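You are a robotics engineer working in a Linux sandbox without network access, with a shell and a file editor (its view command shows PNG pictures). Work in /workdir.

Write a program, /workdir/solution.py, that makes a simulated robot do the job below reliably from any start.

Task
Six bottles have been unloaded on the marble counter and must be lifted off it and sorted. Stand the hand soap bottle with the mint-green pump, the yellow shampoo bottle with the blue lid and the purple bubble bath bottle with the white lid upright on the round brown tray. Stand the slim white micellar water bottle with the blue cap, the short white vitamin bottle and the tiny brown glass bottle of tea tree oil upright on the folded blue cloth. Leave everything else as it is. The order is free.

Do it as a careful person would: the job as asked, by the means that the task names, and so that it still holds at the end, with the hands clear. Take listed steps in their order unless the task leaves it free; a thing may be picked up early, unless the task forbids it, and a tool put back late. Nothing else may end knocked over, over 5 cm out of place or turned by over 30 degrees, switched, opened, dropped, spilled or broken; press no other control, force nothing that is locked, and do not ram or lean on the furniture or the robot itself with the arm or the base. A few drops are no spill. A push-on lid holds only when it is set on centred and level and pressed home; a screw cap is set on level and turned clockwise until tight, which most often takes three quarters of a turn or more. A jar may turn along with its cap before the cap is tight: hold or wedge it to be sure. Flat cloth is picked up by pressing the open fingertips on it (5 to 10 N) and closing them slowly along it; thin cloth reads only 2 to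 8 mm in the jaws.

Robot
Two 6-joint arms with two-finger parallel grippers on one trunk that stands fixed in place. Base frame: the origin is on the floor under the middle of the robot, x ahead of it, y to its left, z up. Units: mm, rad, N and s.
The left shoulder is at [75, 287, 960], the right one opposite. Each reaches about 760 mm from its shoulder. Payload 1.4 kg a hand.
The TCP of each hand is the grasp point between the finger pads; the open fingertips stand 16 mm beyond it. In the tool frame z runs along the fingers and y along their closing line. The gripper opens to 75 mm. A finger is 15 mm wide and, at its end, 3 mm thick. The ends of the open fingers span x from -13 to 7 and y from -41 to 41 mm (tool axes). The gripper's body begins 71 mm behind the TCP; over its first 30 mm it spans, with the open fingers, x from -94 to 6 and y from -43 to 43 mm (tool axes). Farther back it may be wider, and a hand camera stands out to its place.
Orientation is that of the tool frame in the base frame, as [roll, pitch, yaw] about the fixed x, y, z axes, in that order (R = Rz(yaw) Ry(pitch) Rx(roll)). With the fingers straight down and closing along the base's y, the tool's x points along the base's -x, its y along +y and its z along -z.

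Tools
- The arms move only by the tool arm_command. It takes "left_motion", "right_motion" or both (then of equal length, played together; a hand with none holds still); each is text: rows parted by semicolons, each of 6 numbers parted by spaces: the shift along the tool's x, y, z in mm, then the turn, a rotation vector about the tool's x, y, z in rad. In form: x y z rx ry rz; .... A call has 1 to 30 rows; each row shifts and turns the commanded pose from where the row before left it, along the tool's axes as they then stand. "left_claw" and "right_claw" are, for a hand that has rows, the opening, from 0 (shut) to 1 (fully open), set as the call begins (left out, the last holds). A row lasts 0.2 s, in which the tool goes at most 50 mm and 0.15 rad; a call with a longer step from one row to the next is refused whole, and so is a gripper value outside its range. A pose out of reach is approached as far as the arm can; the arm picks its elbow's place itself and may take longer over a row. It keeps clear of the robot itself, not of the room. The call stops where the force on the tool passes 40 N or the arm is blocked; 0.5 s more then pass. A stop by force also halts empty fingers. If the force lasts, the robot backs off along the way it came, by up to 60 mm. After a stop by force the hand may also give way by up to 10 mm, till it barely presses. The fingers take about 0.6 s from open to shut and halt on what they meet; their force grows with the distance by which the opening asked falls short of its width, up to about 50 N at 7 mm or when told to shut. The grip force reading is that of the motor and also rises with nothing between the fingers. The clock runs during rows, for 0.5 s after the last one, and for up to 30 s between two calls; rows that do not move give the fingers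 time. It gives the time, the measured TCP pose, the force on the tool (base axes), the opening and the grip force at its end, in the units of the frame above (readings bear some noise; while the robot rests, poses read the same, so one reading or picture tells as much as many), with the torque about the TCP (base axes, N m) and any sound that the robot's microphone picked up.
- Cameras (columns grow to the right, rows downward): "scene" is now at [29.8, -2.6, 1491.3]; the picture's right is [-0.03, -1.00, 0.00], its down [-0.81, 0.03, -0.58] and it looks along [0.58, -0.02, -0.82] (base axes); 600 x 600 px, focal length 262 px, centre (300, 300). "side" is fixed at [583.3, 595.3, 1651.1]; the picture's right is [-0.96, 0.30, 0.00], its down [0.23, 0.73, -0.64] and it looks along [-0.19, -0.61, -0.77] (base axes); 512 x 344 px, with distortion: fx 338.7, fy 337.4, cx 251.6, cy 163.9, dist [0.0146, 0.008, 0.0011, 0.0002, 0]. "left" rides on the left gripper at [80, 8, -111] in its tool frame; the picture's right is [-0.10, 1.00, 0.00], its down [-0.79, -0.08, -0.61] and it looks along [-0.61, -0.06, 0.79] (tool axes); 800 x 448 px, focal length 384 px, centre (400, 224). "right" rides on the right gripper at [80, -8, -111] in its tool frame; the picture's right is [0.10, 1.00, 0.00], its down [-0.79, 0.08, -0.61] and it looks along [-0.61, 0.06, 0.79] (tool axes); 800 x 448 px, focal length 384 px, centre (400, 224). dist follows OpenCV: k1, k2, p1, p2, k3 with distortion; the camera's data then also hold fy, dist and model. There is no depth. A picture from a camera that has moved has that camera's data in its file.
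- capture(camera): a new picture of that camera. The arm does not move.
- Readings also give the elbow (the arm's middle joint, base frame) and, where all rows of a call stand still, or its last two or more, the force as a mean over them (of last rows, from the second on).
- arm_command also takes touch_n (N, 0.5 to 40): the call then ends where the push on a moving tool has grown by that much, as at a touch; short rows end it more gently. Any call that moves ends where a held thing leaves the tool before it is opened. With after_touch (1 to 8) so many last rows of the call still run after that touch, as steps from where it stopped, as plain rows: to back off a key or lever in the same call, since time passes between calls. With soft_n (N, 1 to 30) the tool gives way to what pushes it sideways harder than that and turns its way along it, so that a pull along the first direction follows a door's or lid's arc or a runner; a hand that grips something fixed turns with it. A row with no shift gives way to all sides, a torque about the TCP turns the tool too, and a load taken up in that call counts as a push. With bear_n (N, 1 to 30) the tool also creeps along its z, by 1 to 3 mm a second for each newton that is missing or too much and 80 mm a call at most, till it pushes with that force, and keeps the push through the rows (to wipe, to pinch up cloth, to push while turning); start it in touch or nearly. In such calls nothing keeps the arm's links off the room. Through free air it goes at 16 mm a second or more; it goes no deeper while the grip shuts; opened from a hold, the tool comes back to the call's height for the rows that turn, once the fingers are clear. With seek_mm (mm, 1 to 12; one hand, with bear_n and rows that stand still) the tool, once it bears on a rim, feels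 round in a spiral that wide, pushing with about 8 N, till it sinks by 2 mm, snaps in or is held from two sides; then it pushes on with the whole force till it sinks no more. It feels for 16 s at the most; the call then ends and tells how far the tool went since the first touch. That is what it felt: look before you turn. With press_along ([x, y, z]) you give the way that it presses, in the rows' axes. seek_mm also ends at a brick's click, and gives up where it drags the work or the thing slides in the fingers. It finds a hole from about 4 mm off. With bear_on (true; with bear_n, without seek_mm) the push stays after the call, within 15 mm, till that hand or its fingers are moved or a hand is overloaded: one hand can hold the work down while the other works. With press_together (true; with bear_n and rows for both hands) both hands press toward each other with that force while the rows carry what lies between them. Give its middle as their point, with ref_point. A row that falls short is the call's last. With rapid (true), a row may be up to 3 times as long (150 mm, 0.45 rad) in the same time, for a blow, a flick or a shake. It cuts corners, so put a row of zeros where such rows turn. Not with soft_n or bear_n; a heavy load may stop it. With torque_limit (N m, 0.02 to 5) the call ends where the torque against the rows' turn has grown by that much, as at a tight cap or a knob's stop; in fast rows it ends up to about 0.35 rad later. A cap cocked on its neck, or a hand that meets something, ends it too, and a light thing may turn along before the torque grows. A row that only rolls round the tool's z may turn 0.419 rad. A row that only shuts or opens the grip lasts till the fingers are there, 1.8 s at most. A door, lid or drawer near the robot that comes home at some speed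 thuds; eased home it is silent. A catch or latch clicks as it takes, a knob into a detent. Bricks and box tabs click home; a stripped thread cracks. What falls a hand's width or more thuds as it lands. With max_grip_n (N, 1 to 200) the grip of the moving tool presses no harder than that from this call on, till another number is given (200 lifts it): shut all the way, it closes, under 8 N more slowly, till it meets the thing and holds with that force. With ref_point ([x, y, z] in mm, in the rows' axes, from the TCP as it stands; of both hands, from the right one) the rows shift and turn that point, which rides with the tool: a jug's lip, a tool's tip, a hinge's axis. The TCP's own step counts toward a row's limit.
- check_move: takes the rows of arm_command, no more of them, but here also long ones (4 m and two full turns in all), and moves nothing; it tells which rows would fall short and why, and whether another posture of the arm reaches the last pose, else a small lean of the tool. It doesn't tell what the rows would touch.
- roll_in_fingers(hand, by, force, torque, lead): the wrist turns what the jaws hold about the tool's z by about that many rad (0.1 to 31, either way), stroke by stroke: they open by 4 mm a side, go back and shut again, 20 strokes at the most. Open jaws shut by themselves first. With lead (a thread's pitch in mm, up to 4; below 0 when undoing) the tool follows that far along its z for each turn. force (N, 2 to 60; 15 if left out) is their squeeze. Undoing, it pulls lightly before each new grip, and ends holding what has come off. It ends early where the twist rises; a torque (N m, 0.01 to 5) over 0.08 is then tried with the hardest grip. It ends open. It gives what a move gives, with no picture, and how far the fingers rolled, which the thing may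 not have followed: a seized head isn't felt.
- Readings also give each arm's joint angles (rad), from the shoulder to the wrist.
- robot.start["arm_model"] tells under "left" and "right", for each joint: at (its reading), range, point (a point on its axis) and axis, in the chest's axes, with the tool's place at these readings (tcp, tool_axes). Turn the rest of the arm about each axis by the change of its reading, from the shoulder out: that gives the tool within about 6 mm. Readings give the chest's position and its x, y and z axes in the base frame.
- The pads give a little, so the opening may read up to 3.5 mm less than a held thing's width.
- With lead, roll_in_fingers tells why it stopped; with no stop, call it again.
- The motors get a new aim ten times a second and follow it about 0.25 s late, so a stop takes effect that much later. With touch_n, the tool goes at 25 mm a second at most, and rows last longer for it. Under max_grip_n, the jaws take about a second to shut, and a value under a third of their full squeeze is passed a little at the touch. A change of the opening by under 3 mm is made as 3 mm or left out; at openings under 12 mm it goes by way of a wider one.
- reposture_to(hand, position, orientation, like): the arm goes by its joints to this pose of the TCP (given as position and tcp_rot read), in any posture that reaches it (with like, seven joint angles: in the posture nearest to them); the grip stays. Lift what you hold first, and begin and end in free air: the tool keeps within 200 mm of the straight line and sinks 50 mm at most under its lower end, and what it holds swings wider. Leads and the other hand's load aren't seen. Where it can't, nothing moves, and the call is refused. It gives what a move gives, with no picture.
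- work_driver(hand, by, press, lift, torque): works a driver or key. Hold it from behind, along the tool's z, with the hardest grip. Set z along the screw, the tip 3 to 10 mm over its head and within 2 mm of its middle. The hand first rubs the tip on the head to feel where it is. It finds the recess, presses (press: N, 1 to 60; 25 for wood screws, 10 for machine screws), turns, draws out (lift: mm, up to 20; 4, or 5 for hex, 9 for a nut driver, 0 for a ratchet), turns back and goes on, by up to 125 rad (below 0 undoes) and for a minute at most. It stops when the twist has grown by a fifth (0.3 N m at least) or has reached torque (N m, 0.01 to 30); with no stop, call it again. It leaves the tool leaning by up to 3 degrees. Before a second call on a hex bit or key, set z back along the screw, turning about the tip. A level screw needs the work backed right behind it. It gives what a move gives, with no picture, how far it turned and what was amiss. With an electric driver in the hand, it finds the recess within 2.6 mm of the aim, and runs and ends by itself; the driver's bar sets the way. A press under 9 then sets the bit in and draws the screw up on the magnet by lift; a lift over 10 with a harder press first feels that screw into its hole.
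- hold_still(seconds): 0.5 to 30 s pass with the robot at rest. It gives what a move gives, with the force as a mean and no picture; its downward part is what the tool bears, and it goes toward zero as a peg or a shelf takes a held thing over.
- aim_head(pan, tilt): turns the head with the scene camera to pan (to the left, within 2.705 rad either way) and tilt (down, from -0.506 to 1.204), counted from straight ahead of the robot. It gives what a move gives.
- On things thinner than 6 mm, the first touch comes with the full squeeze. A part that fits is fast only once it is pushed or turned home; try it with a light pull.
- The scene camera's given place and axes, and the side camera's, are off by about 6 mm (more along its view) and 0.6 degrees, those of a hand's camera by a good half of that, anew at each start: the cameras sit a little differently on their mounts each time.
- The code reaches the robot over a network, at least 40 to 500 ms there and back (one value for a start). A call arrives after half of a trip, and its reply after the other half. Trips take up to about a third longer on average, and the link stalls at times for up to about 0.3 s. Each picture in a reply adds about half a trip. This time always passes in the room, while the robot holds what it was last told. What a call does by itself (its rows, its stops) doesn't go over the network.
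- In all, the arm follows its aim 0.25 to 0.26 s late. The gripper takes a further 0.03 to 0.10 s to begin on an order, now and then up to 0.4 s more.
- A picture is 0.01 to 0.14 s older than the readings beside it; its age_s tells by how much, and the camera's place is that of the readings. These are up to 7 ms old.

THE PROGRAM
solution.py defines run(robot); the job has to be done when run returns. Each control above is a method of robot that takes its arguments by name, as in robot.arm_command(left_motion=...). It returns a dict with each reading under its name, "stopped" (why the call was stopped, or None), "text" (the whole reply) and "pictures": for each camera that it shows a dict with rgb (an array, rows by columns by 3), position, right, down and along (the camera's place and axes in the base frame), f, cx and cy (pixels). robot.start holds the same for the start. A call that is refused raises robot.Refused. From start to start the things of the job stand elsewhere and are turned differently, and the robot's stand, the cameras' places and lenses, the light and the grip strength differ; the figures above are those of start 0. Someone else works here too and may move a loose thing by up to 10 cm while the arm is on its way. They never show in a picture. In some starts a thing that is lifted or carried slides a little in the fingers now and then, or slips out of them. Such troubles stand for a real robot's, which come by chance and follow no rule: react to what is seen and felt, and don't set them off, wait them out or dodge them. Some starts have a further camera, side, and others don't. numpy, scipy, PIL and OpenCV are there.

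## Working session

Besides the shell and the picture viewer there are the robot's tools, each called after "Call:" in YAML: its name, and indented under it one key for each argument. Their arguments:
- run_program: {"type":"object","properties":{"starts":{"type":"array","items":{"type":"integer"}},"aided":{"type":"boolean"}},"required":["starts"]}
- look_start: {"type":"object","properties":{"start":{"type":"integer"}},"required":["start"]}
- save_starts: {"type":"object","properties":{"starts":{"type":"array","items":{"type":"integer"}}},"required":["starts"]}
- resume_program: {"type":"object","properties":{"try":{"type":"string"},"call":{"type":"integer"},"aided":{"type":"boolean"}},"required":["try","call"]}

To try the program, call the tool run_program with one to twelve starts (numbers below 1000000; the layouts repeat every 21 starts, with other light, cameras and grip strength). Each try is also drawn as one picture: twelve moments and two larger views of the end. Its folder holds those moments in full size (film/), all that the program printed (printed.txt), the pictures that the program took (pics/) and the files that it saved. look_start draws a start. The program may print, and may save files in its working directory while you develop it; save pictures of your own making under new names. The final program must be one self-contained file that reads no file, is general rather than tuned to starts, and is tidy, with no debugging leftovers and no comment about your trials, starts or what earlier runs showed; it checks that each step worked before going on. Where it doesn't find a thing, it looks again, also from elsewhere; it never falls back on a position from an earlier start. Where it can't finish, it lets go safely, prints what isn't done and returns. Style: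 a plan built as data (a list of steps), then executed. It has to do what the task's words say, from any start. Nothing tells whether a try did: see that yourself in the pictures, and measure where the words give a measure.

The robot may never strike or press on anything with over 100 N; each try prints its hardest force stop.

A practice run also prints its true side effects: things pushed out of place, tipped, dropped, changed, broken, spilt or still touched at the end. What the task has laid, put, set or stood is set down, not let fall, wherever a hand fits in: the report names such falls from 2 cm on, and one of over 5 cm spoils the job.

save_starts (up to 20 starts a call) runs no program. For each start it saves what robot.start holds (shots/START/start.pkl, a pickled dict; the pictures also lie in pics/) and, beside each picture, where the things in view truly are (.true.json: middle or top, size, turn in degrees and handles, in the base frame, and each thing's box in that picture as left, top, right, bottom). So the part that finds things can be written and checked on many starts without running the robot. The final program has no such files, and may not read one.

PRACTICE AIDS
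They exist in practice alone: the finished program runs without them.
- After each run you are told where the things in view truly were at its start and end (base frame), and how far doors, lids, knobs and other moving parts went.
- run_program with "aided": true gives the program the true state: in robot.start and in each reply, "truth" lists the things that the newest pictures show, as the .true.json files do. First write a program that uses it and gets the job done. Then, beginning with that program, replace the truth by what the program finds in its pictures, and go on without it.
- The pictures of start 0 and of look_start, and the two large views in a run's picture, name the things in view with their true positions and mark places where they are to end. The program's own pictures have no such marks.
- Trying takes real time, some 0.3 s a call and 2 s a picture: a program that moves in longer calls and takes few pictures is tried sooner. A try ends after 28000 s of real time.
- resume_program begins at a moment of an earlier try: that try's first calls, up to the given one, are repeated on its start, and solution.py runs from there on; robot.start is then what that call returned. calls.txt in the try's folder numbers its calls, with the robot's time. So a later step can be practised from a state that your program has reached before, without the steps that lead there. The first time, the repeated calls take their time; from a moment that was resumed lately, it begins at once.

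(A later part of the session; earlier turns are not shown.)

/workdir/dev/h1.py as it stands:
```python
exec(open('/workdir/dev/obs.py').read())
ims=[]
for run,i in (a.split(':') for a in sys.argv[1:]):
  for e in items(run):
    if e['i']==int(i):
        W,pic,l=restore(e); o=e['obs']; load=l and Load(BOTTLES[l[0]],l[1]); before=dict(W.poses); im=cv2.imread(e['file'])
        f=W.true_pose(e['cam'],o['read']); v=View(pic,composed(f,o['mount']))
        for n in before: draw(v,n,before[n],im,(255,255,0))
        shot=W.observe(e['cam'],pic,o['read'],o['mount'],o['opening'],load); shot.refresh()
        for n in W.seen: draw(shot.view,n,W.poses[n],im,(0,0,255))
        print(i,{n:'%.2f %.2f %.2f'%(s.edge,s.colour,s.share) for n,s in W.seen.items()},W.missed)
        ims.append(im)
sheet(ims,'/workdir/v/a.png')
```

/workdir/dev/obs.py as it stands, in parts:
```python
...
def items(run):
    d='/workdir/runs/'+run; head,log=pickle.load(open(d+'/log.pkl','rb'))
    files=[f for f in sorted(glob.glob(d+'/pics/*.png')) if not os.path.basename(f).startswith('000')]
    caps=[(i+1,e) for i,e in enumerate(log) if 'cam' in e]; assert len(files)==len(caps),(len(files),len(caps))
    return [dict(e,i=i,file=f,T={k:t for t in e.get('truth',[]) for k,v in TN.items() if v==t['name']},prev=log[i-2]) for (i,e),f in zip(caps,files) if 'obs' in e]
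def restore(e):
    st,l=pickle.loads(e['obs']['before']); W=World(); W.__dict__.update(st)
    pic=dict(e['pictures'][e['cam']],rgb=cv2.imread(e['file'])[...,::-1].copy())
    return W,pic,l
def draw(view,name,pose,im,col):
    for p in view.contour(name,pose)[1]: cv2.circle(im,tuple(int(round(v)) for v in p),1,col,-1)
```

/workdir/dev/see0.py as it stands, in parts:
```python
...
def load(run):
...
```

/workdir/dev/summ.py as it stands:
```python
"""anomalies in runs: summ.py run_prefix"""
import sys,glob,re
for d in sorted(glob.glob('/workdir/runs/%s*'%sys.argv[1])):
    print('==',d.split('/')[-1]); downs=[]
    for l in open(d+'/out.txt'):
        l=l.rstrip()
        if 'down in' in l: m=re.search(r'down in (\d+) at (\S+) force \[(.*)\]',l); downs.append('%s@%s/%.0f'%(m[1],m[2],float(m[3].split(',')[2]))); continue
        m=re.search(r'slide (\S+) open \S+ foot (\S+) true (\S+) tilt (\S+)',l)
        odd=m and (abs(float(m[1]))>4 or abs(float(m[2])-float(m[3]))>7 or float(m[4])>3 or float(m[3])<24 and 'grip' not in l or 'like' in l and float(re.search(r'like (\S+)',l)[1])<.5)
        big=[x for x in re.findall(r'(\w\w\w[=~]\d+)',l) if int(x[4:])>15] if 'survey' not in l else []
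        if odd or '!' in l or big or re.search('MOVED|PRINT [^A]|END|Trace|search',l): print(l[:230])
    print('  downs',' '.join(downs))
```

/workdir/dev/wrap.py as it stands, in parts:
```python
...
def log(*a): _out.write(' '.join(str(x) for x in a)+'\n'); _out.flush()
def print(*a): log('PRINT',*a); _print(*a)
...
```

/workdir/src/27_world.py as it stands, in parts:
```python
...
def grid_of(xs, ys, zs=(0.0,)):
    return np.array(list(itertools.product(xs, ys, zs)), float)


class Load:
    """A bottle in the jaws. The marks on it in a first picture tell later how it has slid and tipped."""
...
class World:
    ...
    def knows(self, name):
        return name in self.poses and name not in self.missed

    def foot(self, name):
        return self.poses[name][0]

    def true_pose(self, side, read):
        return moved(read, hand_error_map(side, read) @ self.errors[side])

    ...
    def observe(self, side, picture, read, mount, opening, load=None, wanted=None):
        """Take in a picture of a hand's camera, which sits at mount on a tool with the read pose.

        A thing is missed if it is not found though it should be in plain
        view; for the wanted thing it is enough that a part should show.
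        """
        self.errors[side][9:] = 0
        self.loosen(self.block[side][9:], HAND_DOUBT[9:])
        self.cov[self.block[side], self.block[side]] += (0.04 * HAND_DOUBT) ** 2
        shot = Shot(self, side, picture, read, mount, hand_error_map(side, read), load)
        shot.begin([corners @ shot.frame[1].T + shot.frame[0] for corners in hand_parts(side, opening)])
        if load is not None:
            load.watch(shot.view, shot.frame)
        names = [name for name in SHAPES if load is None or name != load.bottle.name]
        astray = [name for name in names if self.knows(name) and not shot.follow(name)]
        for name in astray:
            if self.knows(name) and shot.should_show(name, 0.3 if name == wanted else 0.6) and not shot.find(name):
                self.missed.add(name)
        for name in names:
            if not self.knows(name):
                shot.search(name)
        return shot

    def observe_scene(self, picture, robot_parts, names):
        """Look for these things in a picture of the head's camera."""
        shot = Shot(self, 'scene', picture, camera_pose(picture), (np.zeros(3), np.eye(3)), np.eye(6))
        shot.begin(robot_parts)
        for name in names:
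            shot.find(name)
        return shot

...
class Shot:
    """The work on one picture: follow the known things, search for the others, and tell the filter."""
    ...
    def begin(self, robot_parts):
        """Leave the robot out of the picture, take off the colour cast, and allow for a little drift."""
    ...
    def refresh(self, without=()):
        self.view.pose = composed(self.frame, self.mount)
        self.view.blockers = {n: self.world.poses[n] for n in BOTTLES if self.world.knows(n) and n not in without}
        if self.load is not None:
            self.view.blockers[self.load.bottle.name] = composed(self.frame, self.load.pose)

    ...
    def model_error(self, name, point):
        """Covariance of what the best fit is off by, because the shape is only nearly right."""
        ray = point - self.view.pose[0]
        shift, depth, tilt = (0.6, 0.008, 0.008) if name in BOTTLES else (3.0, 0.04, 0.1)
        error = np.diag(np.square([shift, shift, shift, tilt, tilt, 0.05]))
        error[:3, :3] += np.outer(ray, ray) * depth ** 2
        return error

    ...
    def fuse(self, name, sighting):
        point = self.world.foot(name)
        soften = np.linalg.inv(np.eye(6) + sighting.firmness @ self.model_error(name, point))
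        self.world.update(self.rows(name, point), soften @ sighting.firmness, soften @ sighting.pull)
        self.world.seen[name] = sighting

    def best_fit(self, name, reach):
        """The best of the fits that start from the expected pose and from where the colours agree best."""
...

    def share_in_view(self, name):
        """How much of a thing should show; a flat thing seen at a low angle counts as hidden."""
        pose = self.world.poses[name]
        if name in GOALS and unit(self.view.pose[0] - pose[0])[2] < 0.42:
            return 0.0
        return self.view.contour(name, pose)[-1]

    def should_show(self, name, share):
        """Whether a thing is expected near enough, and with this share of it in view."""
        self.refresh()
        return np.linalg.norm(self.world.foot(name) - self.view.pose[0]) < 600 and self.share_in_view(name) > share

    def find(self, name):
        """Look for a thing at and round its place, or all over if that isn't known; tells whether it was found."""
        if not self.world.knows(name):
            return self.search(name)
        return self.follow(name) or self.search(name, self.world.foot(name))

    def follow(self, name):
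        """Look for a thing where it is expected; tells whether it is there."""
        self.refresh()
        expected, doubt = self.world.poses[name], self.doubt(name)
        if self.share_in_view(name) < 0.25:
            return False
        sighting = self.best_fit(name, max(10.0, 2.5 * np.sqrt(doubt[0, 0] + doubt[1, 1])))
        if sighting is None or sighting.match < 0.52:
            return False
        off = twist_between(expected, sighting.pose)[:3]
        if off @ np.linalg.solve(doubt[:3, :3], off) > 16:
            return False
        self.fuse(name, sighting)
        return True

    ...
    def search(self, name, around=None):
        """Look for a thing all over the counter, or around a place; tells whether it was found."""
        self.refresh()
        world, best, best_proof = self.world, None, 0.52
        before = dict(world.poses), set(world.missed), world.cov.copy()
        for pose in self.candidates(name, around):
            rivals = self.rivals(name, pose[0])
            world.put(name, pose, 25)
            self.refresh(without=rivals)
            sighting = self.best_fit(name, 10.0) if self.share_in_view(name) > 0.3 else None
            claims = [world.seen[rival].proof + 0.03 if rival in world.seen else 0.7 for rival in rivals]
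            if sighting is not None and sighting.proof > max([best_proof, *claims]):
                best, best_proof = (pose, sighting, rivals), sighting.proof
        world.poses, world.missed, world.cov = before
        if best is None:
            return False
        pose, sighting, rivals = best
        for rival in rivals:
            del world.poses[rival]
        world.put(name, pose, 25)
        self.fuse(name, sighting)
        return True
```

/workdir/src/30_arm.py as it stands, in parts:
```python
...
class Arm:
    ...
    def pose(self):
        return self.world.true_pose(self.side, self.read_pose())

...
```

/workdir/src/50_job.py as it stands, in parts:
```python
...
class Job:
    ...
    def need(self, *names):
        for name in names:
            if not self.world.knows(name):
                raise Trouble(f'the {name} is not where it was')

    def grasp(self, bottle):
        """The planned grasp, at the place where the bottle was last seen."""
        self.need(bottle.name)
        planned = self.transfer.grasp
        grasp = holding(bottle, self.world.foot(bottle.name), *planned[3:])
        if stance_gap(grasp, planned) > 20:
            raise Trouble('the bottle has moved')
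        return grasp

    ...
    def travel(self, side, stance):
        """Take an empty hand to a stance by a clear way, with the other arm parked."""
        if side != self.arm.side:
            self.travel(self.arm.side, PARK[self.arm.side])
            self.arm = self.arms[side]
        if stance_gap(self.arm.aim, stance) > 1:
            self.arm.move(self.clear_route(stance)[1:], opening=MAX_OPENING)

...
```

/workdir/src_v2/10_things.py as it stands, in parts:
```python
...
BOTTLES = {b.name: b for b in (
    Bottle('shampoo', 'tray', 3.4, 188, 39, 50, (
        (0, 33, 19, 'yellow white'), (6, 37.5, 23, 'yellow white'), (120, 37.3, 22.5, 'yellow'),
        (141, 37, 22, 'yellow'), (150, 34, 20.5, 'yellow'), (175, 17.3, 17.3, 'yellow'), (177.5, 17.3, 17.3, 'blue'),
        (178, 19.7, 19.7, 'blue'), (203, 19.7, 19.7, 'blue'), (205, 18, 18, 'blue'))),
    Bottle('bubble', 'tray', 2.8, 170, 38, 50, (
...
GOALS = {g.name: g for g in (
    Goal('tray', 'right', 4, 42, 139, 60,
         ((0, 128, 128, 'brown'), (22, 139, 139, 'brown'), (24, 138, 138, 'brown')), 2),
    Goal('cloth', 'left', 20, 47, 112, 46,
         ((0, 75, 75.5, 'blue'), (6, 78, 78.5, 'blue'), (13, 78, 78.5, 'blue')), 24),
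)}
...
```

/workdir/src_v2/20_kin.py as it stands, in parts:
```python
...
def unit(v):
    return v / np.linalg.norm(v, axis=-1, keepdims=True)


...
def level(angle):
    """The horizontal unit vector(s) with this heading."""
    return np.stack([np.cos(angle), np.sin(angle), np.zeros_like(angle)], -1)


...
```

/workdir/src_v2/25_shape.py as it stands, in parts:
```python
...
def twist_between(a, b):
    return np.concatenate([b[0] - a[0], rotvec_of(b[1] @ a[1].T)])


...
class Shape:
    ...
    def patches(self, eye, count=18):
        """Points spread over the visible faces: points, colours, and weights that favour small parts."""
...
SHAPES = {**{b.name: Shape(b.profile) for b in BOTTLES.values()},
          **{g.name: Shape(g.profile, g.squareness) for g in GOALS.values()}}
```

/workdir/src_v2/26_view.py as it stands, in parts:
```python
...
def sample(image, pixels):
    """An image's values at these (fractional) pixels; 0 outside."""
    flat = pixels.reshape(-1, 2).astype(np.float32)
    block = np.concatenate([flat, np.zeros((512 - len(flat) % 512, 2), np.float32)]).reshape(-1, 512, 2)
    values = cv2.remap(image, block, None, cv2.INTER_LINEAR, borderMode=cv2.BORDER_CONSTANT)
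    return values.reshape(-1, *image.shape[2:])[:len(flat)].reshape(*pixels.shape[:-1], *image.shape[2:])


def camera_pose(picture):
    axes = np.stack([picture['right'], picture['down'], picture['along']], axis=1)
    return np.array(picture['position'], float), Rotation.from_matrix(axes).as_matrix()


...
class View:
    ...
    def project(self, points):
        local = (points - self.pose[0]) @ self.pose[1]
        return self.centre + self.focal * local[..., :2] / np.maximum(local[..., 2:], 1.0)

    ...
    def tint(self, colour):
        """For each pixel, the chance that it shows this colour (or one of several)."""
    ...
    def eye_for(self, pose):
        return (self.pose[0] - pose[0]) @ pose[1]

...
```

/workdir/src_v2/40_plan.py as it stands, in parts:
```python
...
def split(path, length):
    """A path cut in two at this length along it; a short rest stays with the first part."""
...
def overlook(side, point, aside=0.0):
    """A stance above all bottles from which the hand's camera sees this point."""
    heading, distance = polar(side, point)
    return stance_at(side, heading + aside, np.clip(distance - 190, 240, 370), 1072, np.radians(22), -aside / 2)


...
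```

```bash
cd /workdir; python3 dev/summ.py 012 | cut -c1-200; grep HEAD runs/012_start3[35]/out.txt | cut -d: -f2 | cut -c1-110
```

```text
== 012_start33
165 grip (oil)             1.3s sha=3 bub=3 soa=27 mic~3 oil=2 vit~2 tra~3 clo~3 m0.95/0.78
170 grip (oil)             0.1s sha~3 bub~3 soa~27 mic~3 oil? vit~2 tra~3 clo~3 tip 0 like 1.00 slide 0.0 open 30.8 foot 1 true 0 tilt 0 dxy [-0.9 -0.9]
173 lift (oil)             0.2s sha~3 bub~3 soa~27 mic~3 oil? vit~2 tra~3 clo~3 tip 0 like 0.92 slide 0.0 open 30.8 foot 38 true 37 tilt 1 dxy [-1.1 -0.1]
221 carry (micellar)       0.4s sha=0 bub~4 soa~13 mic? oil=1 vit~1 tra~3 clo=5 tip 1 like 0.43 slide 0.5 open 44.3 foot 47 true 49 tilt 0 dxy [-0.1  0.1]
END 287 calls, time 384.1 sha 58/0 bub 64/0 soa 54/0 mic 43/0 oil 44/0 vit 48/0
  downs 7@1.4/2 9@-0.8/2 9@-1.5/1 7@1.7/2 7@-1.0/4 7@0.6/2
== 012_start34
END 287 calls, time 352.4 sha 61/0 bub 66/0 soa 54/0 mic 38/0 oil 46/0 vit 46/0
  downs 7@3.7/-1 6@2.2/-0 9@-2.4/1 6@0.8/3 6@1.9/1 7@-0.1/2
== 012_start35
 16 size up (bubble)       1.0s sha~7 bub=1 soa=9 mic=5 oil=2 vit=4 tra~16 clo=7
224 grip (micellar)        0.7s sha~7 bub~3 soa~6 mic? oil=1 vit!4 tra~3 clo~1 tip 0 like 1.00 slide 0.0 open 44.7 foot -1 true 0 tilt 0 dxy [0.3 3. ]
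227 lift (micellar)        0.8s sha~7 bub~3 soa=6 mic? oil=1 vit!4 tra~3 clo~1 tip -2 like 0.71 slide -0.5 open 44.7 foot 40 true 40 tilt 1 dxy [1.  1.4]
229 carry (micellar)       0.7s sha=6 bub=4 soa=7 mic? oil~1 vit!4 tra~3 clo~1 tip 2 like 0.66 slide 0.5 open 44.7 foot 47 true 49 tilt 0 dxy [-0.7  3.2]
233 carry (micellar)       0.6s sha=7 bub=4 soa~7 mic? oil=2 vit!4 tra~3 clo=1 tip 1 like 0.60 slide 0.5 open 44.4 foot 48 true 50 tilt 0 dxy [-0.5  1.9]
237 carry (micellar)       0.4s sha~7 bub~4 soa~7 mic? oil=1 vit!4 tra~3 clo~1 tip 0 like 0.55 slide 0.5 open 44.4 foot 49 true 51 tilt 0 dxy [-0.6 -0.4]
250 withdraw (micellar)    0.4s sha~7 bub~4 soa~7 mic=1 oil=0 vit!4 tra~2 clo=2 m0.94/0.90
PRINT size up (vitamin) failed: the vitamin is not where it was
253 search from (right hand) 0.8s sha=4 bub=5 soa=5 mic~1 oil~0 vit!4 tra=5 clo~2
255 search from (right hand) 1.0s sha=2 bub=2 soa=2 mic=1 oil=1 vit!4 tra=3 clo=2 m0.91/0.83
257 search from (right hand) 0.8s sha=3 bub=3 soa=1 mic=1 oil=1 vit!4 tra=3 clo=3 m0.95/0.81
259 search from (right hand) 0.6s sha~3 bub=3 soa~1 mic=1 oil~1 vit=4 tra=3 clo=3 m0.91/0.87
END 307 calls, time 496.4 sha 66/0 bub 74/0 soa 44/0 mic 47/0 oil 50/0 vit 39/0
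  downs 8@1.7/1 8@0.2/0 9@-2.7/1 7@1.2/3 7@-1.2/1 7@1.2/2
== 012_start36
END 289 calls, time 433.8 sha 65/0 bub 66/0 soa 51/0 mic 41/0 oil 48/0 vit 45/0
  downs 7@2.9/1 7@1.3/-0 9@-2.6/0 7@2.3/1 7@0.1/3 8@-0.4/1
== 012_start37
END 293 calls, time 352.3 sha 62/0 bub 64/0 soa 56/0 mic 41/0 oil 50/0 vit 45/0
  downs 8@1.5/1 9@0.5/-0 9@-1.7/1 7@2.6/1 7@0.3/1 8@-1.6/2
== 012_start38
END 283 calls, time 441.7 sha 62/0 bub 61/0 soa 58/0 mic 34/0 oil 50/0 vit 51/0
  downs 7@2.7/2 8@-0.7/1 8@-0.5/0 7@1.0/2 7@0.1/4 8@-0.2/2
 14 HEAD survey from head (goals) 0.2s tra=5 0.99/0.94/0.68 clo=5 0.99/0.92/1.00
 36 HEAD carry (shampoo)   0.1s tra=4 0.99/0.93/0.44
 39 HEAD carry (shampoo)   0.1s tra=4 0.99/0.91/0.38
 43 HEAD carry (shampoo)   0.1s tra=3 0.99/0.92/0.55
 48 HEAD carry (shampoo)   0.1s tra=3 0.99/0.92/0.48
 82 HEAD carry (bubble)    0.1s tra~4
 86 HEAD carry (bubble)    0.1s tra=4 0.99/0.89/0.33
 90 HEAD carry (bubble)    0.1s tra=4 0.99/0.84/0.56
 94 HEAD carry (bubble)    0.1s tra=3 0.99/0.87/0.70
132 HEAD carry (soap)      0.2s tra=4 0.99/0.83/0.61
135 HEAD carry (soap)      0.1s tra=3 0.98/0.76/0.53
138 HEAD carry (soap)      0.1s tra=3 0.99/0.74/0.46
218 HEAD carry (micellar)  0.1s clo=6 0.99/0.90/0.94
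228 HEAD carry (micellar)  0.1s clo=4 0.99/0.91/0.78
265 HEAD carry (vitamin)   0.1s clo=5 0.99/0.90/0.52
 14 HEAD survey from head (goals) 0.2s tra=17 0.99/0.96/1.00 clo=7 0.94/0.95/1.00
 35 HEAD carry (bubble)    0.1s tra=12 0.99/0.95/0.72
 39 HEAD carry (bubble)    0.1s tra=12 0.99/0.89/0.78
 44 HEAD carry (bubble)    0.1s tra=12 0.99/0.86/0.45
 83 HEAD carry (shampoo)   0.1s tra=5 0.99/0.95/1.00
 87 HEAD carry (shampoo)   0.1s tra=5 0.99/0.95/0.94
 92 HEAD carry (shampoo)   0.1s tra=5 0.99/0.93/0.80
 97 HEAD carry (shampoo)   0.1s tra=6 0.99/0.93/0.64
136 HEAD carry (soap)      0.1s tra=4 0.99/0.94/0.77
141 HEAD carry (soap)      0.1s tra=4 0.99/0.93/0.67
145 HEAD carry (soap)      0.1s tra=4 0.99/0.90/0.62
183 HEAD carry (oil)       0.1s clo=4 0.94/0.95/1.00
187 HEAD carry (oil)       0.1s clo=4 0.93/0.95/0.82
230 HEAD carry (micellar)  0.1s clo=1 0.96/0.95/1.00
238 HEAD carry (micellar)  0.1s clo=2 0.99/0.94/0.58
282 HEAD carry (vitamin)   0.1s clo=3 0.94/0.95/0.91
285 HEAD carry (vitamin)   0.1s clo=3 0.93/0.94/0.70
```

```bash
cd /workdir && export OMP_NUM_THREADS=1 OPENBLAS_NUM_THREADS=1 && head -9 runs/012_start35/out.txt | cut -c1-130; python3 dev/h1.py 012_start35:224 012_start35:13 012_start35:253 012_start33:165
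```

```text
  2 survey from (left hand) 4.8s sha=20 bub? soa? mic=9 oil=4 vit=5 tra=20 clo?
  4 survey from (left hand) 3.0s sha~13 bub=2 soa? mic=5 oil=1 vit=2 tra=19 clo=7
  6 survey from (left hand) 1.0s sha~12 bub~2 soa? mic=3 oil~1 vit=2 tra~20 clo=4
  9 survey from (right hand) 1.5s sha=8 bub=1 soa=8 mic~5 oil=3 vit~3 tra~24 clo=5
 11 survey from (right hand) 1.1s sha=5 bub=0 soa=7 mic=4 oil=2 vit=4 tra~24 clo~4
 13 survey from (right hand) 0.6s sha~6 bub=0 soa~7 mic~4 oil=2 vit=4 tra~23 clo=4
 14 HEAD survey from head (goals) 0.2s tra=17 0.99/0.96/1.00 clo=7 0.94/0.95/1.00
 16 size up (bubble)       1.0s sha~7 bub=1 soa=9 mic=5 oil=2 vit=4 tra~16 clo=7
 18 approach (bubble)      0.8s sha~6 bub=1 soa=8 mic=5 oil=3 vit=4 tra=15 clo~6 m0.95/0.85
224 {'oil': '0.95 0.71 0.44'} {'vitamin'}
13 {'bubble': '0.95 0.82 0.76', 'oil': '0.92 0.78 1.00', 'vitamin': '0.82 0.88 0.29', 'cloth': '0.99 0.86 1.00'} set()
253 {'shampoo': '0.91 0.78 0.64', 'bubble': '0.97 0.80 0.63', 'soap': '0.91 0.90 1.00', 'tray': '0.90 0.84 0.64'} {'vitamin'}
165 {'shampoo': '0.98 0.82 0.41', 'bubble': '0.93 0.74 0.56', 'oil': '0.95 0.78 1.00', 'soap': '0.84 0.90 0.88'} set()
```

View /workdir/v/a.png

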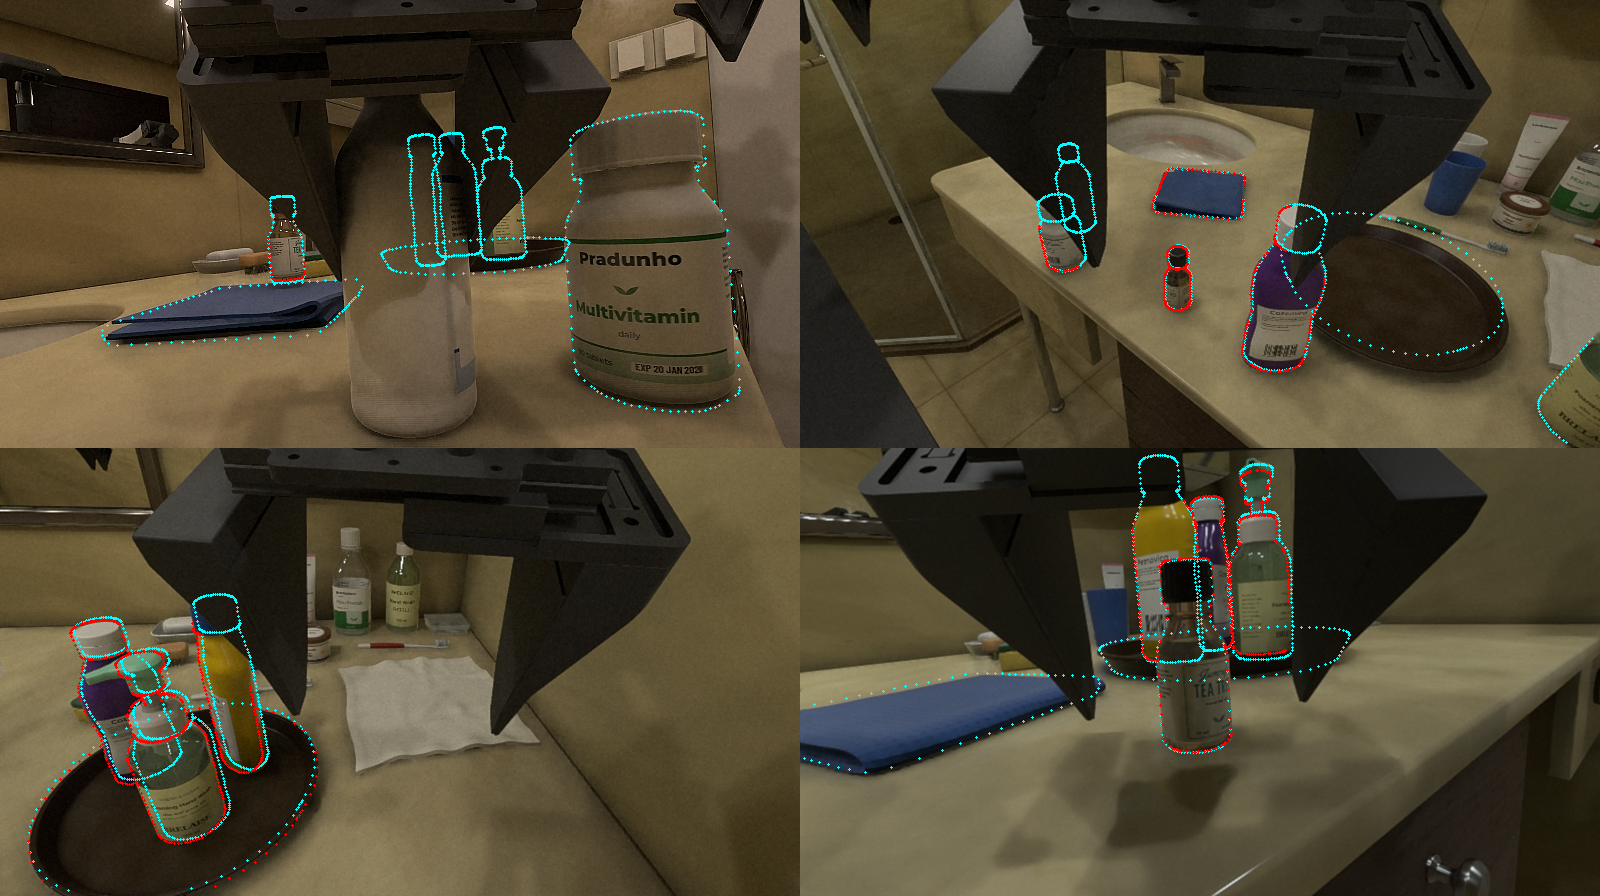

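```bash
cd /workdir && export OMP_NUM_THREADS=1 OPENBLAS_NUM_THREADS=1 && cat > dev/fol.py <<'E'
"""why does follow fail: replay looks"""
exec(open('/workdir/dev/obs.py').read())
R=[]
def follow(self,name):
    self.refresh()
    expected, doubt = self.world.poses[name], self.doubt(name); share=self.share_in_view(name)
    if share < 0.25: return False
    s = self.best_fit(name, max(10.0, 2.5 * np.sqrt(doubt[0, 0] + doubt[1, 1])))
    if s is None: return False
    off = twist_between(expected, s.pose)[:3]; chi=off @ np.linalg.solve(doubt[:3, :3], off); ray=expected[0]-self.view.pose[0]
    err=np.linalg.norm(expected[0][:2]-e['T'][name]['centre'][:2]) if name in e['T'] and 'centre' in e['T'][name] else -1
    R.append(dict(run=run,i=e['i'],tag=e['tag'],name=name,share=share,edge=s.edge,colour=s.colour,chi=chi,depth=off@unit(ray),side=np.linalg.norm(np.cross(off,unit(ray))),dist=np.linalg.norm(ray),err=err))
    if s.match<.52 or chi>16: return False
    self.fuse(name,s); return True
Shot.follow=follow; Shot.search=lambda *a:False; Shot.find=lambda *a:False
for run in sys.argv[2:]:
    for e in items(run):
        W,pic,l=restore(e); o=e['obs']; load=l and Load(BOTTLES[l[0]],l[1])
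        if load: load.slide=l[2]
        W.observe(e['cam'],pic,o['read'],o['mount'],o['opening'],load)
pickle.dump(R,open(sys.argv[1],'wb'))
E
(python3 dev/fol.py /tmp/f1.pkl $(ls runs | grep -E '^01[12]' | head -9) &  python3 dev/fol.py /tmp/f2.pkl $(ls runs | grep -E '^01[12]' | tail -9); wait)
python3 - <<'E'
import pickle,numpy as np
R=pickle.load(open('/tmp/f1.pkl','rb'))+pickle.load(open('/tmp/f2.pkl','rb'))
print(len(R))
for n in sorted({r['name'] for r in R}):
    Q=[r for r in R if r['name']==n]; m=np.array([r['edge']*r['colour']**.5 for r in Q]); c=np.array([r['chi'] for r in Q])
    print(n,len(Q),'lowmatch',(m<.52).sum(),'gate',((m>=.52)&(c>16)).sum(),'match pct',np.percentile(m,[1,5,25]).round(2),'depth% sd',np.std([r['depth']/r['dist']*100 for r in Q]).round(2))
for r in R:
    m=r['edge']*r['colour']**.5
    if (m<.52 and r['share']>.45) or (m>=.52 and r['chi']>16): print(r['run'][4:],r['i'],r['tag'][:14],r['name'],*['%s %.2f'%(k,r[k]) for k in('share','edge','colour')],*['%s %.0f'%(k,r[k]) for k in('chi','depth','side','dist','err')])
E
```

```text
4885
bubble 896 lowmatch 7 gate 6 match pct [0.57 0.74 0.84] depth% sd 0.68
cloth 443 lowmatch 0 gate 8 match pct [0.7  0.77 0.86] depth% sd 1.66
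micellar 519 lowmatch 1 gate 1 match pct [0.59 0.7  0.8 ] depth% sd 0.47
oil 591 lowmatch 3 gate 0 match pct [0.57 0.75 0.8 ] depth% sd 0.43
shampoo 745 lowmatch 4 gate 3 match pct [0.59 0.76 0.83] depth% sd 0.69
soap 672 lowmatch 13 gate 2 match pct [0.42 0.66 0.77] depth% sd 1.04
tray 381 lowmatch 1 gate 4 match pct [0.7  0.77 0.82] depth% sd 0.68
vitamin 638 lowmatch 7 gate 0 match pct [0.53 0.66 0.77] depth% sd 0.52
start22 9 survey from (r shampoo share 0.75 edge 0.96 colour 0.83 chi 26 depth -23 side 47 dist 452 err 46
start22 232 size up (micel bubble share 1.00 edge 0.95 colour 0.90 chi 23 depth -3 side 11 dist 678 err 2
start23 165 carry (micella cloth share 0.52 edge 0.91 colour 0.89 chi 25 depth -18 side 7 dist 296 err 3
start23 194 grip (oil) shampoo share 0.97 edge 0.98 colour 0.82 chi 18 depth 12 side 7 dist 435 err 3
start23 198 grip (oil) soap share 0.42 edge 0.59 colour 0.81 chi 22 depth 16 side 2 dist 377 err 4
start23 210 carry (oil) cloth share 0.39 edge 0.99 colour 0.87 chi 36 depth 19 side 7 dist 158 err 2
start24 9 survey from (r soap share 0.71 edge 0.51 colour 0.76 chi 2 depth 1 side 5 dist 551 err 10
start24 217 carry (oil) cloth share 0.36 edge 0.95 colour 0.83 chi 26 depth 18 side 7 dist 152 err 3
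start24 227 withdraw (oil) bubble share 0.89 edge 0.35 colour 0.34 chi 10 depth -2 side 9 dist 268 err 2
start24 227 withdraw (oil) oil share 1.00 edge 0.47 colour 0.13 chi 1 depth 4 side 2 dist 201 err 6
start24 227 withdraw (oil) vitamin share 0.61 edge 0.30 colour 0.12 chi 7 depth -4 side 6 dist 224 err 2
start24 263 carry (micella cloth share 0.33 edge 0.94 colour 0.88 chi 17 depth 13 side 3 dist 285 err 5
start24 266 carry (micella bubble share 0.47 edge 0.28 colour 0.31 chi 11 depth 9 side 11 dist 375 err 9
start25 9 survey from (r shampoo share 0.75 edge 0.47 colour 0.72 chi 10 depth 18 side 38 dist 458 err 67
start25 9 survey from (r bubble share 0.84 edge 0.73 colour 0.82 chi 29 depth 31 side 41 dist 449 err 29
start25 302 carry (oil) micellar share 0.34 edge 0.92 colour 0.71 chi 20 depth 13 side 4 dist 232 err 2
start26 9 survey from (r cloth share 0.70 edge 0.98 colour 0.85 chi 23 depth 8 side 17 dist 759 err 2
start27 181 withdraw (vita cloth share 0.59 edge 0.90 colour 0.89 chi 19 depth 15 side 6 dist 197 err 7
start28 49 withdraw (bubb cloth share 0.45 edge 0.98 colour 0.85 chi 16 depth 15 side 3 dist 390 err 3
start28 179 grip (micellar bubble share 1.00 edge 0.96 colour 0.86 chi 20 depth 12 side 5 dist 570 err 3
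start28 183 grip (micellar bubble share 1.00 edge 0.96 colour 0.89 chi 22 depth 14 side 5 dist 535 err 4
start32 9 survey from (r shampoo share 0.84 edge 0.94 colour 0.85 chi 34 depth -26 side 63 dist 439 err 60
start32 9 survey from (r soap share 0.89 edge 0.70 colour 0.40 chi 2 depth 4 side 4 dist 530 err 11
start33 165 grip (oil) soap share 0.74 edge 0.86 colour 0.90 chi 34 depth 18 side 4 dist 431 err 1
start33 227 carry (micella soap share 0.50 edge 0.44 colour 0.38 chi 1 depth 3 side 4 dist 436 err 13
start33 244 approach (vita bubble share 0.26 edge 0.91 colour 0.60 chi 31 depth -1 side 24 dist 707 err 4
start34 9 survey from (r bubble share 1.00 edge 0.85 colour 0.75 chi 21 depth 6 side 30 dist 459 err 5
start34 9 survey from (r soap share 0.65 edge 0.50 colour 0.76 chi 9 depth 4 side 27 dist 521 err 9
start34 9 survey from (r tray share 0.63 edge 0.49 colour 0.52 chi 1 depth -3 side 1 dist 609 err -1
start34 9 survey from (r cloth share 0.37 edge 0.84 colour 0.84 chi 30 depth 21 side 81 dist 741 err 2
start35 9 survey from (r tray share 0.68 edge 0.92 colour 0.95 chi 43 depth -22 side 17 dist 605 err 25
start35 11 survey from (r tray share 0.52 edge 0.86 colour 0.95 chi 36 depth -17 side 18 dist 594 err 24
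start35 13 survey from (r tray share 0.57 edge 0.86 colour 0.91 chi 18 depth -7 side 14 dist 601 err -1
start35 16 size up (bubbl tray share 0.58 edge 0.86 colour 0.95 chi 31 depth -15 side 16 dist 591 err 17
start35 224 grip (micellar vitamin share 0.89 edge 0.86 colour 0.32 chi 0 depth 0 side 1 dist 187 err 4
start37 9 survey from (r soap share 1.00 edge 0.53 colour 0.64 chi 0 depth -1 side 2 dist 570 err 14
```

```bash
cd /workdir && export OMP_NUM_THREADS=1 OPENBLAS_NUM_THREADS=1 && cat > sub.py <<'E'
def sub(f,a,b):
    s=open(f).read(); assert s.count(a)==1,(f,a,s.count(a)); open(f,'w').write(s.replace(a,b))
E
python3 - <<'E'
from sub import sub
W='src/27_world.py'
sub(W,'''        for name in astray:
            if self.knows(name) and shot.should_show(name, 0.3 if name == wanted else 0.6) and not shot.find(name):
                self.missed.add(name)
''','''        for name in filter(self.knows, astray):
            share = shot.share_in_view(name)
            plain = share > 0.6 and np.linalg.norm(self.foot(name) - shot.view.pose[0]) < 600
            if share > 0.3 and not shot.find(name) and (plain or name == wanted):
                self.missed.add(name)
''')
sub(W,'''    def should_show(self, name, share):
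        """Whether a thing is expected near enough, and with this share of it in view."""
        self.refresh()
        return np.linalg.norm(self.world.foot(name) - self.view.pose[0]) < 600 and self.share_in_view(name) > share

''','')
sub(W,'''    def share_in_view(self, name):
        """How much of a thing should show; a flat thing seen at a low angle counts as hidden."""
        pose''','''    def share_in_view(self, name, without=()):
        """How much of a thing should show; a flat thing seen at a low angle counts as hidden."""
        self.refresh(without)
        pose''')
sub(W,'''        self.refresh()
        expected, doubt = self.world.poses[name], self.doubt(name)
        if self.share''','''        expected, doubt = self.world.poses[name], self.doubt(name)
        if self.share''')
sub(W,'''        if off @ np.linalg.solve(doubt[:3, :3], off) > 16:''','''        if off @ np.linalg.solve((doubt + 3 * self.model_error(name, expected[0]))[:3, :3], off) > 16:''')
sub(W,'''            self.refresh(without=rivals)
            sighting = self.best_fit(name, 10.0) if self.share_in_view(name) > 0.3 else None''','''            sighting = self.best_fit(name, 10.0) if self.share_in_view(name, rivals) > 0.3 else None''')
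J='src/50_job.py'
sub(J,'''        self.need(bottle.name)
        self.travel(bottle.side, overlook(bottle.side, self.world.foot(bottle.name)))''','''        self.travel(bottle.side, overlook(bottle.side, transfer.grasp))''')
E
cat > dev/movetest.py <<'E'
"""shift the belief of a thing and see whether one picture recovers it"""
exec(open('/workdir/dev/obs.py').read())
import collections
rng=np.random.default_rng(int(sys.argv[1])); C=collections.defaultdict(collections.Counter)
for run in sys.argv[2:]:
  d='/workdir/runs/'+run; head,log=pickle.load(open(d+'/log.pkl','rb'))
  files=[f for f in sorted(glob.glob(d+'/pics/*.png')) if not os.path.basename(f).startswith('000')]
  for (i,e),f in zip([(i+1,e) for i,e in enumerate(log) if 'cam' in e],files):
    kind=e['tag'].split(' (')[0]; b=e['tag'].split('(')[1][:-1]; scene='scene' in e
    if not(scene and kind=='carry' or kind in('size up','approach','grip')): continue
    o=e['scene' if scene else 'obs']; W,pic,l=restore(dict(e,obs=o,file=f))
    if l: continue
    n=BOTTLES[b].goal if scene else b
    true=W.foot(n).copy(); d=rng.uniform(20,100)*level(rng.uniform(0,6.3))
    if any(np.linalg.norm((true+d-W.foot(m))[:2])<SHAPES[n].radius+SHAPES[m].radius for m in W.poses if m!=n and (m in BOTTLES)==(n in BOTTLES)): continue
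    W.poses[n]=(true+d,W.poses[n][1]); others={m:W.foot(m).copy() for m in W.poses if m!=n and W.knows(m)}; h=0
    if scene: W.observe_scene(pic,o['parts'],[n])
    else: f0=W.true_pose(e['cam'],o['read']); W.observe(e['cam'],pic,o['read'],o['mount'],o['opening'],None,n); h=np.linalg.norm(W.true_pose(e['cam'],o['read'])[0]-f0[0])
    err=np.linalg.norm((W.foot(n)-true)[:2]) if n in W.poses else -1
    res='missed' if not W.knows(n) else 'unseen' if n not in W.seen else 'found' if err<(9 if n in BOTTLES else 15) else 'WRONG'
    harm=[m for m in others if not W.knows(m) or np.linalg.norm(W.foot(m)-others[m])>15]
    C[kind+(' '+n if n in GOALS else '')][res]+=1
    if res=='WRONG' or harm or h>7 or res=='unseen' and scene: print(run,i,e['tag'],n,d[:2],res,'%.0f'%err,harm,'hand %.0f'%h,'%.2f %.2f %.2f'%(W.seen[n].edge,W.seen[n].colour,W.seen[n].share) if n in W.seen else '',flush=True)
for k,v in C.items(): print(k,dict(v))
E
(python3 dev/movetest.py 1 012_start3{3,4,5} > /tmp/a.txt & python3 dev/movetest.py 2 012_start3{6,7,8} > /tmp/b.txt; wait); cat /tmp/a.txt /tmp/b.txt
```

```text
012_start33 36 carry (shampoo) tray [-77.8 -19.8] unseen 80 [] hand 0 
012_start33 39 carry (shampoo) tray [ 11.7 -44.9] unseen 46 [] hand 0 
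012_start33 43 carry (shampoo) tray [-42.5  12.4] WRONG 43 [] hand 0 0.75 0.69 0.59
012_start33 48 carry (shampoo) tray [-25.3  17.4] WRONG 30 [] hand 0 0.90 0.83 0.49
012_start33 82 carry (bubble) tray [32.4 -5.6] unseen 33 [] hand 0 
012_start33 90 carry (bubble) tray [ 12.6 -68.7] unseen 70 [] hand 0 
012_start33 132 carry (soap) tray [  1.9 -60.8] WRONG 61 [] hand 0 0.70 0.68 0.44
012_start33 135 carry (soap) tray [ 13.9 -28.6] WRONG 30 [] hand 0 0.92 0.71 0.48
012_start33 138 carry (soap) tray [ 18.2 -72.4] unseen 75 [] hand 0 
012_start33 248 approach (vitamin) vitamin [19.2 79.2] found 2 ['oil'] hand 1 0.82 0.83 1.00
012_start33 251 grip (vitamin) vitamin [79.8 33.3] missed 87 ['oil'] hand 1 
012_start33 265 carry (vitamin) cloth [43.8 74. ] WRONG 86 [] hand 0 0.65 0.78 0.35
012_start34 68 approach (shampoo) shampoo [36.3 18. ] WRONG 40 [] hand 3 0.60 0.81 0.51
012_start34 71 grip (shampoo) shampoo [  3.9 -40.4] missed 41 ['soap'] hand 1 
012_start34 96 carry (shampoo) tray [ 36.5 -56.1] unseen 67 [] hand 0 
012_start34 129 carry (soap) tray [ 16.3 -96.4] unseen 98 [] hand 0 
012_start34 133 carry (soap) tray [  5.9 -83.1] unseen 83 [] hand 0 
012_start34 137 carry (soap) tray [ 59.4 -32.6] unseen 68 [] hand 0 
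012_start34 164 grip (oil) oil [  5.7 -43.2] found 1 ['bubble'] hand 1 0.95 0.71 1.00
012_start34 231 carry (vitamin) cloth [-22.6  57.4] unseen 62 [] hand 0 
012_start35 44 carry (bubble) tray [-57.1 -62.3] unseen 84 [] hand 0 
012_start35 63 approach (shampoo) shampoo [-49.3   6.7] WRONG 46 [] hand 3 0.65 0.67 0.54
012_start35 136 carry (soap) tray [31.4 -9.2] WRONG 26 [] hand 0 0.78 0.89 0.80
012_start35 141 carry (soap) tray [-32.3  -2.4] WRONG 29 [] hand 0 0.68 0.82 0.64
012_start35 145 carry (soap) tray [ -6.  -30.9] WRONG 28 [] hand 0 0.78 0.69 0.70
012_start35 238 carry (micellar) cloth [-24.6  21.2] WRONG 29 [] hand 0 0.69 0.92 0.42
012_start35 282 carry (vitamin) cloth [26.8 -5.9] WRONG 19 [] hand 0 0.93 0.95 0.91
size up {'found': 18}
approach {'found': 48, 'missed': 3, 'WRONG': 2}
grip {'found': 11, 'unseen': 1, 'missed': 6}
carry tray {'unseen': 10, 'WRONG': 7, 'found': 10}
carry cloth {'found': 8, 'WRONG': 3, 'unseen': 1}
012_start36 22 approach (bubble) bubble [32.9 11.9] WRONG 31 [] hand 5 0.80 0.89 0.57
012_start36 68 approach (shampoo) shampoo [ 40.7 -20.2] WRONG 42 [] hand 3 0.71 0.84 0.50
012_start36 83 carry (shampoo) tray [22.6 17.5] WRONG 24 [] hand 0 0.83 0.84 1.00
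012_start36 87 carry (shampoo) tray [ 27.4 -23.6] WRONG 31 [] hand 0 0.80 0.86 0.92
012_start36 134 carry (soap) tray [27.2  6.8] WRONG 24 [] hand 0 0.82 0.78 0.83
012_start36 258 carry (micellar) cloth [27.  10.2] WRONG 22 [] hand 0 0.95 0.85 0.95
012_start36 269 carry (micellar) cloth [43.3 13.8] unseen 45 [] hand 0 
012_start37 48 carry (bubble) tray [ 9.9 23.1] WRONG 23 [] hand 0 0.93 0.78 0.56
012_start37 136 carry (soap) tray [28.4  0.6] WRONG 24 [] hand 0 0.70 0.74 0.75
012_start37 229 carry (oil) cloth [54.6 79.1] unseen 96 [] hand 0 
012_start37 251 approach (micellar) micellar [ 59.1 -52.4] WRONG 9 [] hand 1 0.85 0.84 1.00
012_start38 38 carry (shampoo) tray [-42.6   3. ] WRONG 41 [] hand 0 0.89 0.82 0.55
012_start38 52 carry (shampoo) tray [-34.8   5.5] WRONG 34 [] hand 0 0.87 0.73 0.48
012_start38 84 carry (bubble) tray [ 88.4 -23.3] unseen 91 [] hand 0 
012_start38 94 carry (bubble) tray [-44.4 -31.9] unseen 55 [] hand 0 
012_start38 136 carry (soap) tray [-16.7 -16.6] WRONG 23 [] hand 0 0.94 0.92 0.58
012_start38 177 carry (vitamin) cloth [-12.2  32.1] WRONG 29 [] hand 0 0.78 0.85 0.38
012_start38 217 carry (oil) cloth [33.3 71.7] unseen 79 [] hand 0 
size up {'found': 18}
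approach {'found': 48, 'WRONG': 3, 'missed': 2}
grip {'found': 14, 'missed': 4}
carry tray {'found': 13, 'WRONG': 8, 'unseen': 2}
carry cloth {'found': 5, 'WRONG': 2, 'unseen': 3}
```

```bash
cd /workdir && export OMP_NUM_THREADS=1 OPENBLAS_NUM_THREADS=1 && cat > dev/trk.py <<'E'
exec(open('/workdir/dev/obs.py').read())
ims=[];rng=np.random.default_rng(0); out=[]
for run in sys.argv[1:]:
  d='/workdir/runs/'+run; head,log=pickle.load(open(d+'/log.pkl','rb'))
  files=[f for f in sorted(glob.glob(d+'/pics/*.png')) if not os.path.basename(f).startswith('000')]
  for (i,e),f in zip([(i+1,e) for i,e in enumerate(log) if 'cam' in e],files):
    if 'scene' not in e or 'carry' not in e['tag']: continue
    o=e['scene']; W,pic,l=restore(dict(e,obs=o,file=f)); n=o['names'][0]
    shot=Shot(W,'scene',pic,camera_pose(pic),(np.zeros(3),np.eye(3)),np.eye(6)); shot.begin(o['parts']); share=shot.share_in_view(n); v=shot.view
    pose=W.poses[n]; pts,cols,_=SHAPES[n].patches(v.eye_for(pose),400); pts=pts@pose[1].T+pose[0]
    shifts=grid_of(*[np.arange(-120,121,4)]*2); sc=sample(v.tint(cols[0])-.5*v.free,v.project(pts[:,None]+shifts)).mean(0)
    b=shifts[sc.argmax()]; z=sc[len(sc)//2]; out.append((np.linalg.norm(b),sc.max()-z))
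    if np.linalg.norm(b)>9: print(run,i,e['tag'],n,'%.2f'%share,b[:2],'%.3f %.3f'%(sc.max(),z))
    if np.linalg.norm(b)>12 or len(ims)<3:
        im=cv2.imread(f); im=(im*(.55+.45*v.free[...,None])).astype(np.uint8); draw(v,n,pose,im,(0,0,255)); ims.append(cv2.resize(im[150:400,150:500],None,fx=1.5,fy=1.5))
print(len(out),np.percentile(out,[50,90,100],axis=0).tolist())
ims=ims[:9]; ims+=[ims[0]*0]*(-len(ims)%3); cv2.imwrite('/workdir/v/a.png',np.vstack([np.hstack(ims[k:k+3]) for k in range(0,len(ims),3)]))
E
python3 dev/trk.py $(ls runs | grep ^012)
```

```text
012_start34 91 carry (shampoo) tray 0.69 [  0. -12.] 0.081 0.053
012_start34 129 carry (soap) tray 0.55 [ -8. -20.] 0.078 0.047
012_start34 133 carry (soap) tray 0.66 [  0. -12.] 0.034 0.013
012_start37 136 carry (soap) tray 0.70 [ -4. -12.] 0.101 0.070
012_start38 217 carry (oil) cloth 0.00 [-120.   64.] 0.000 0.000
92 [[5.656854249492381, 0.013248588889837265], [8.94427190999916, 0.0350441113114357], [136.0, 0.04310867190361023]]
```

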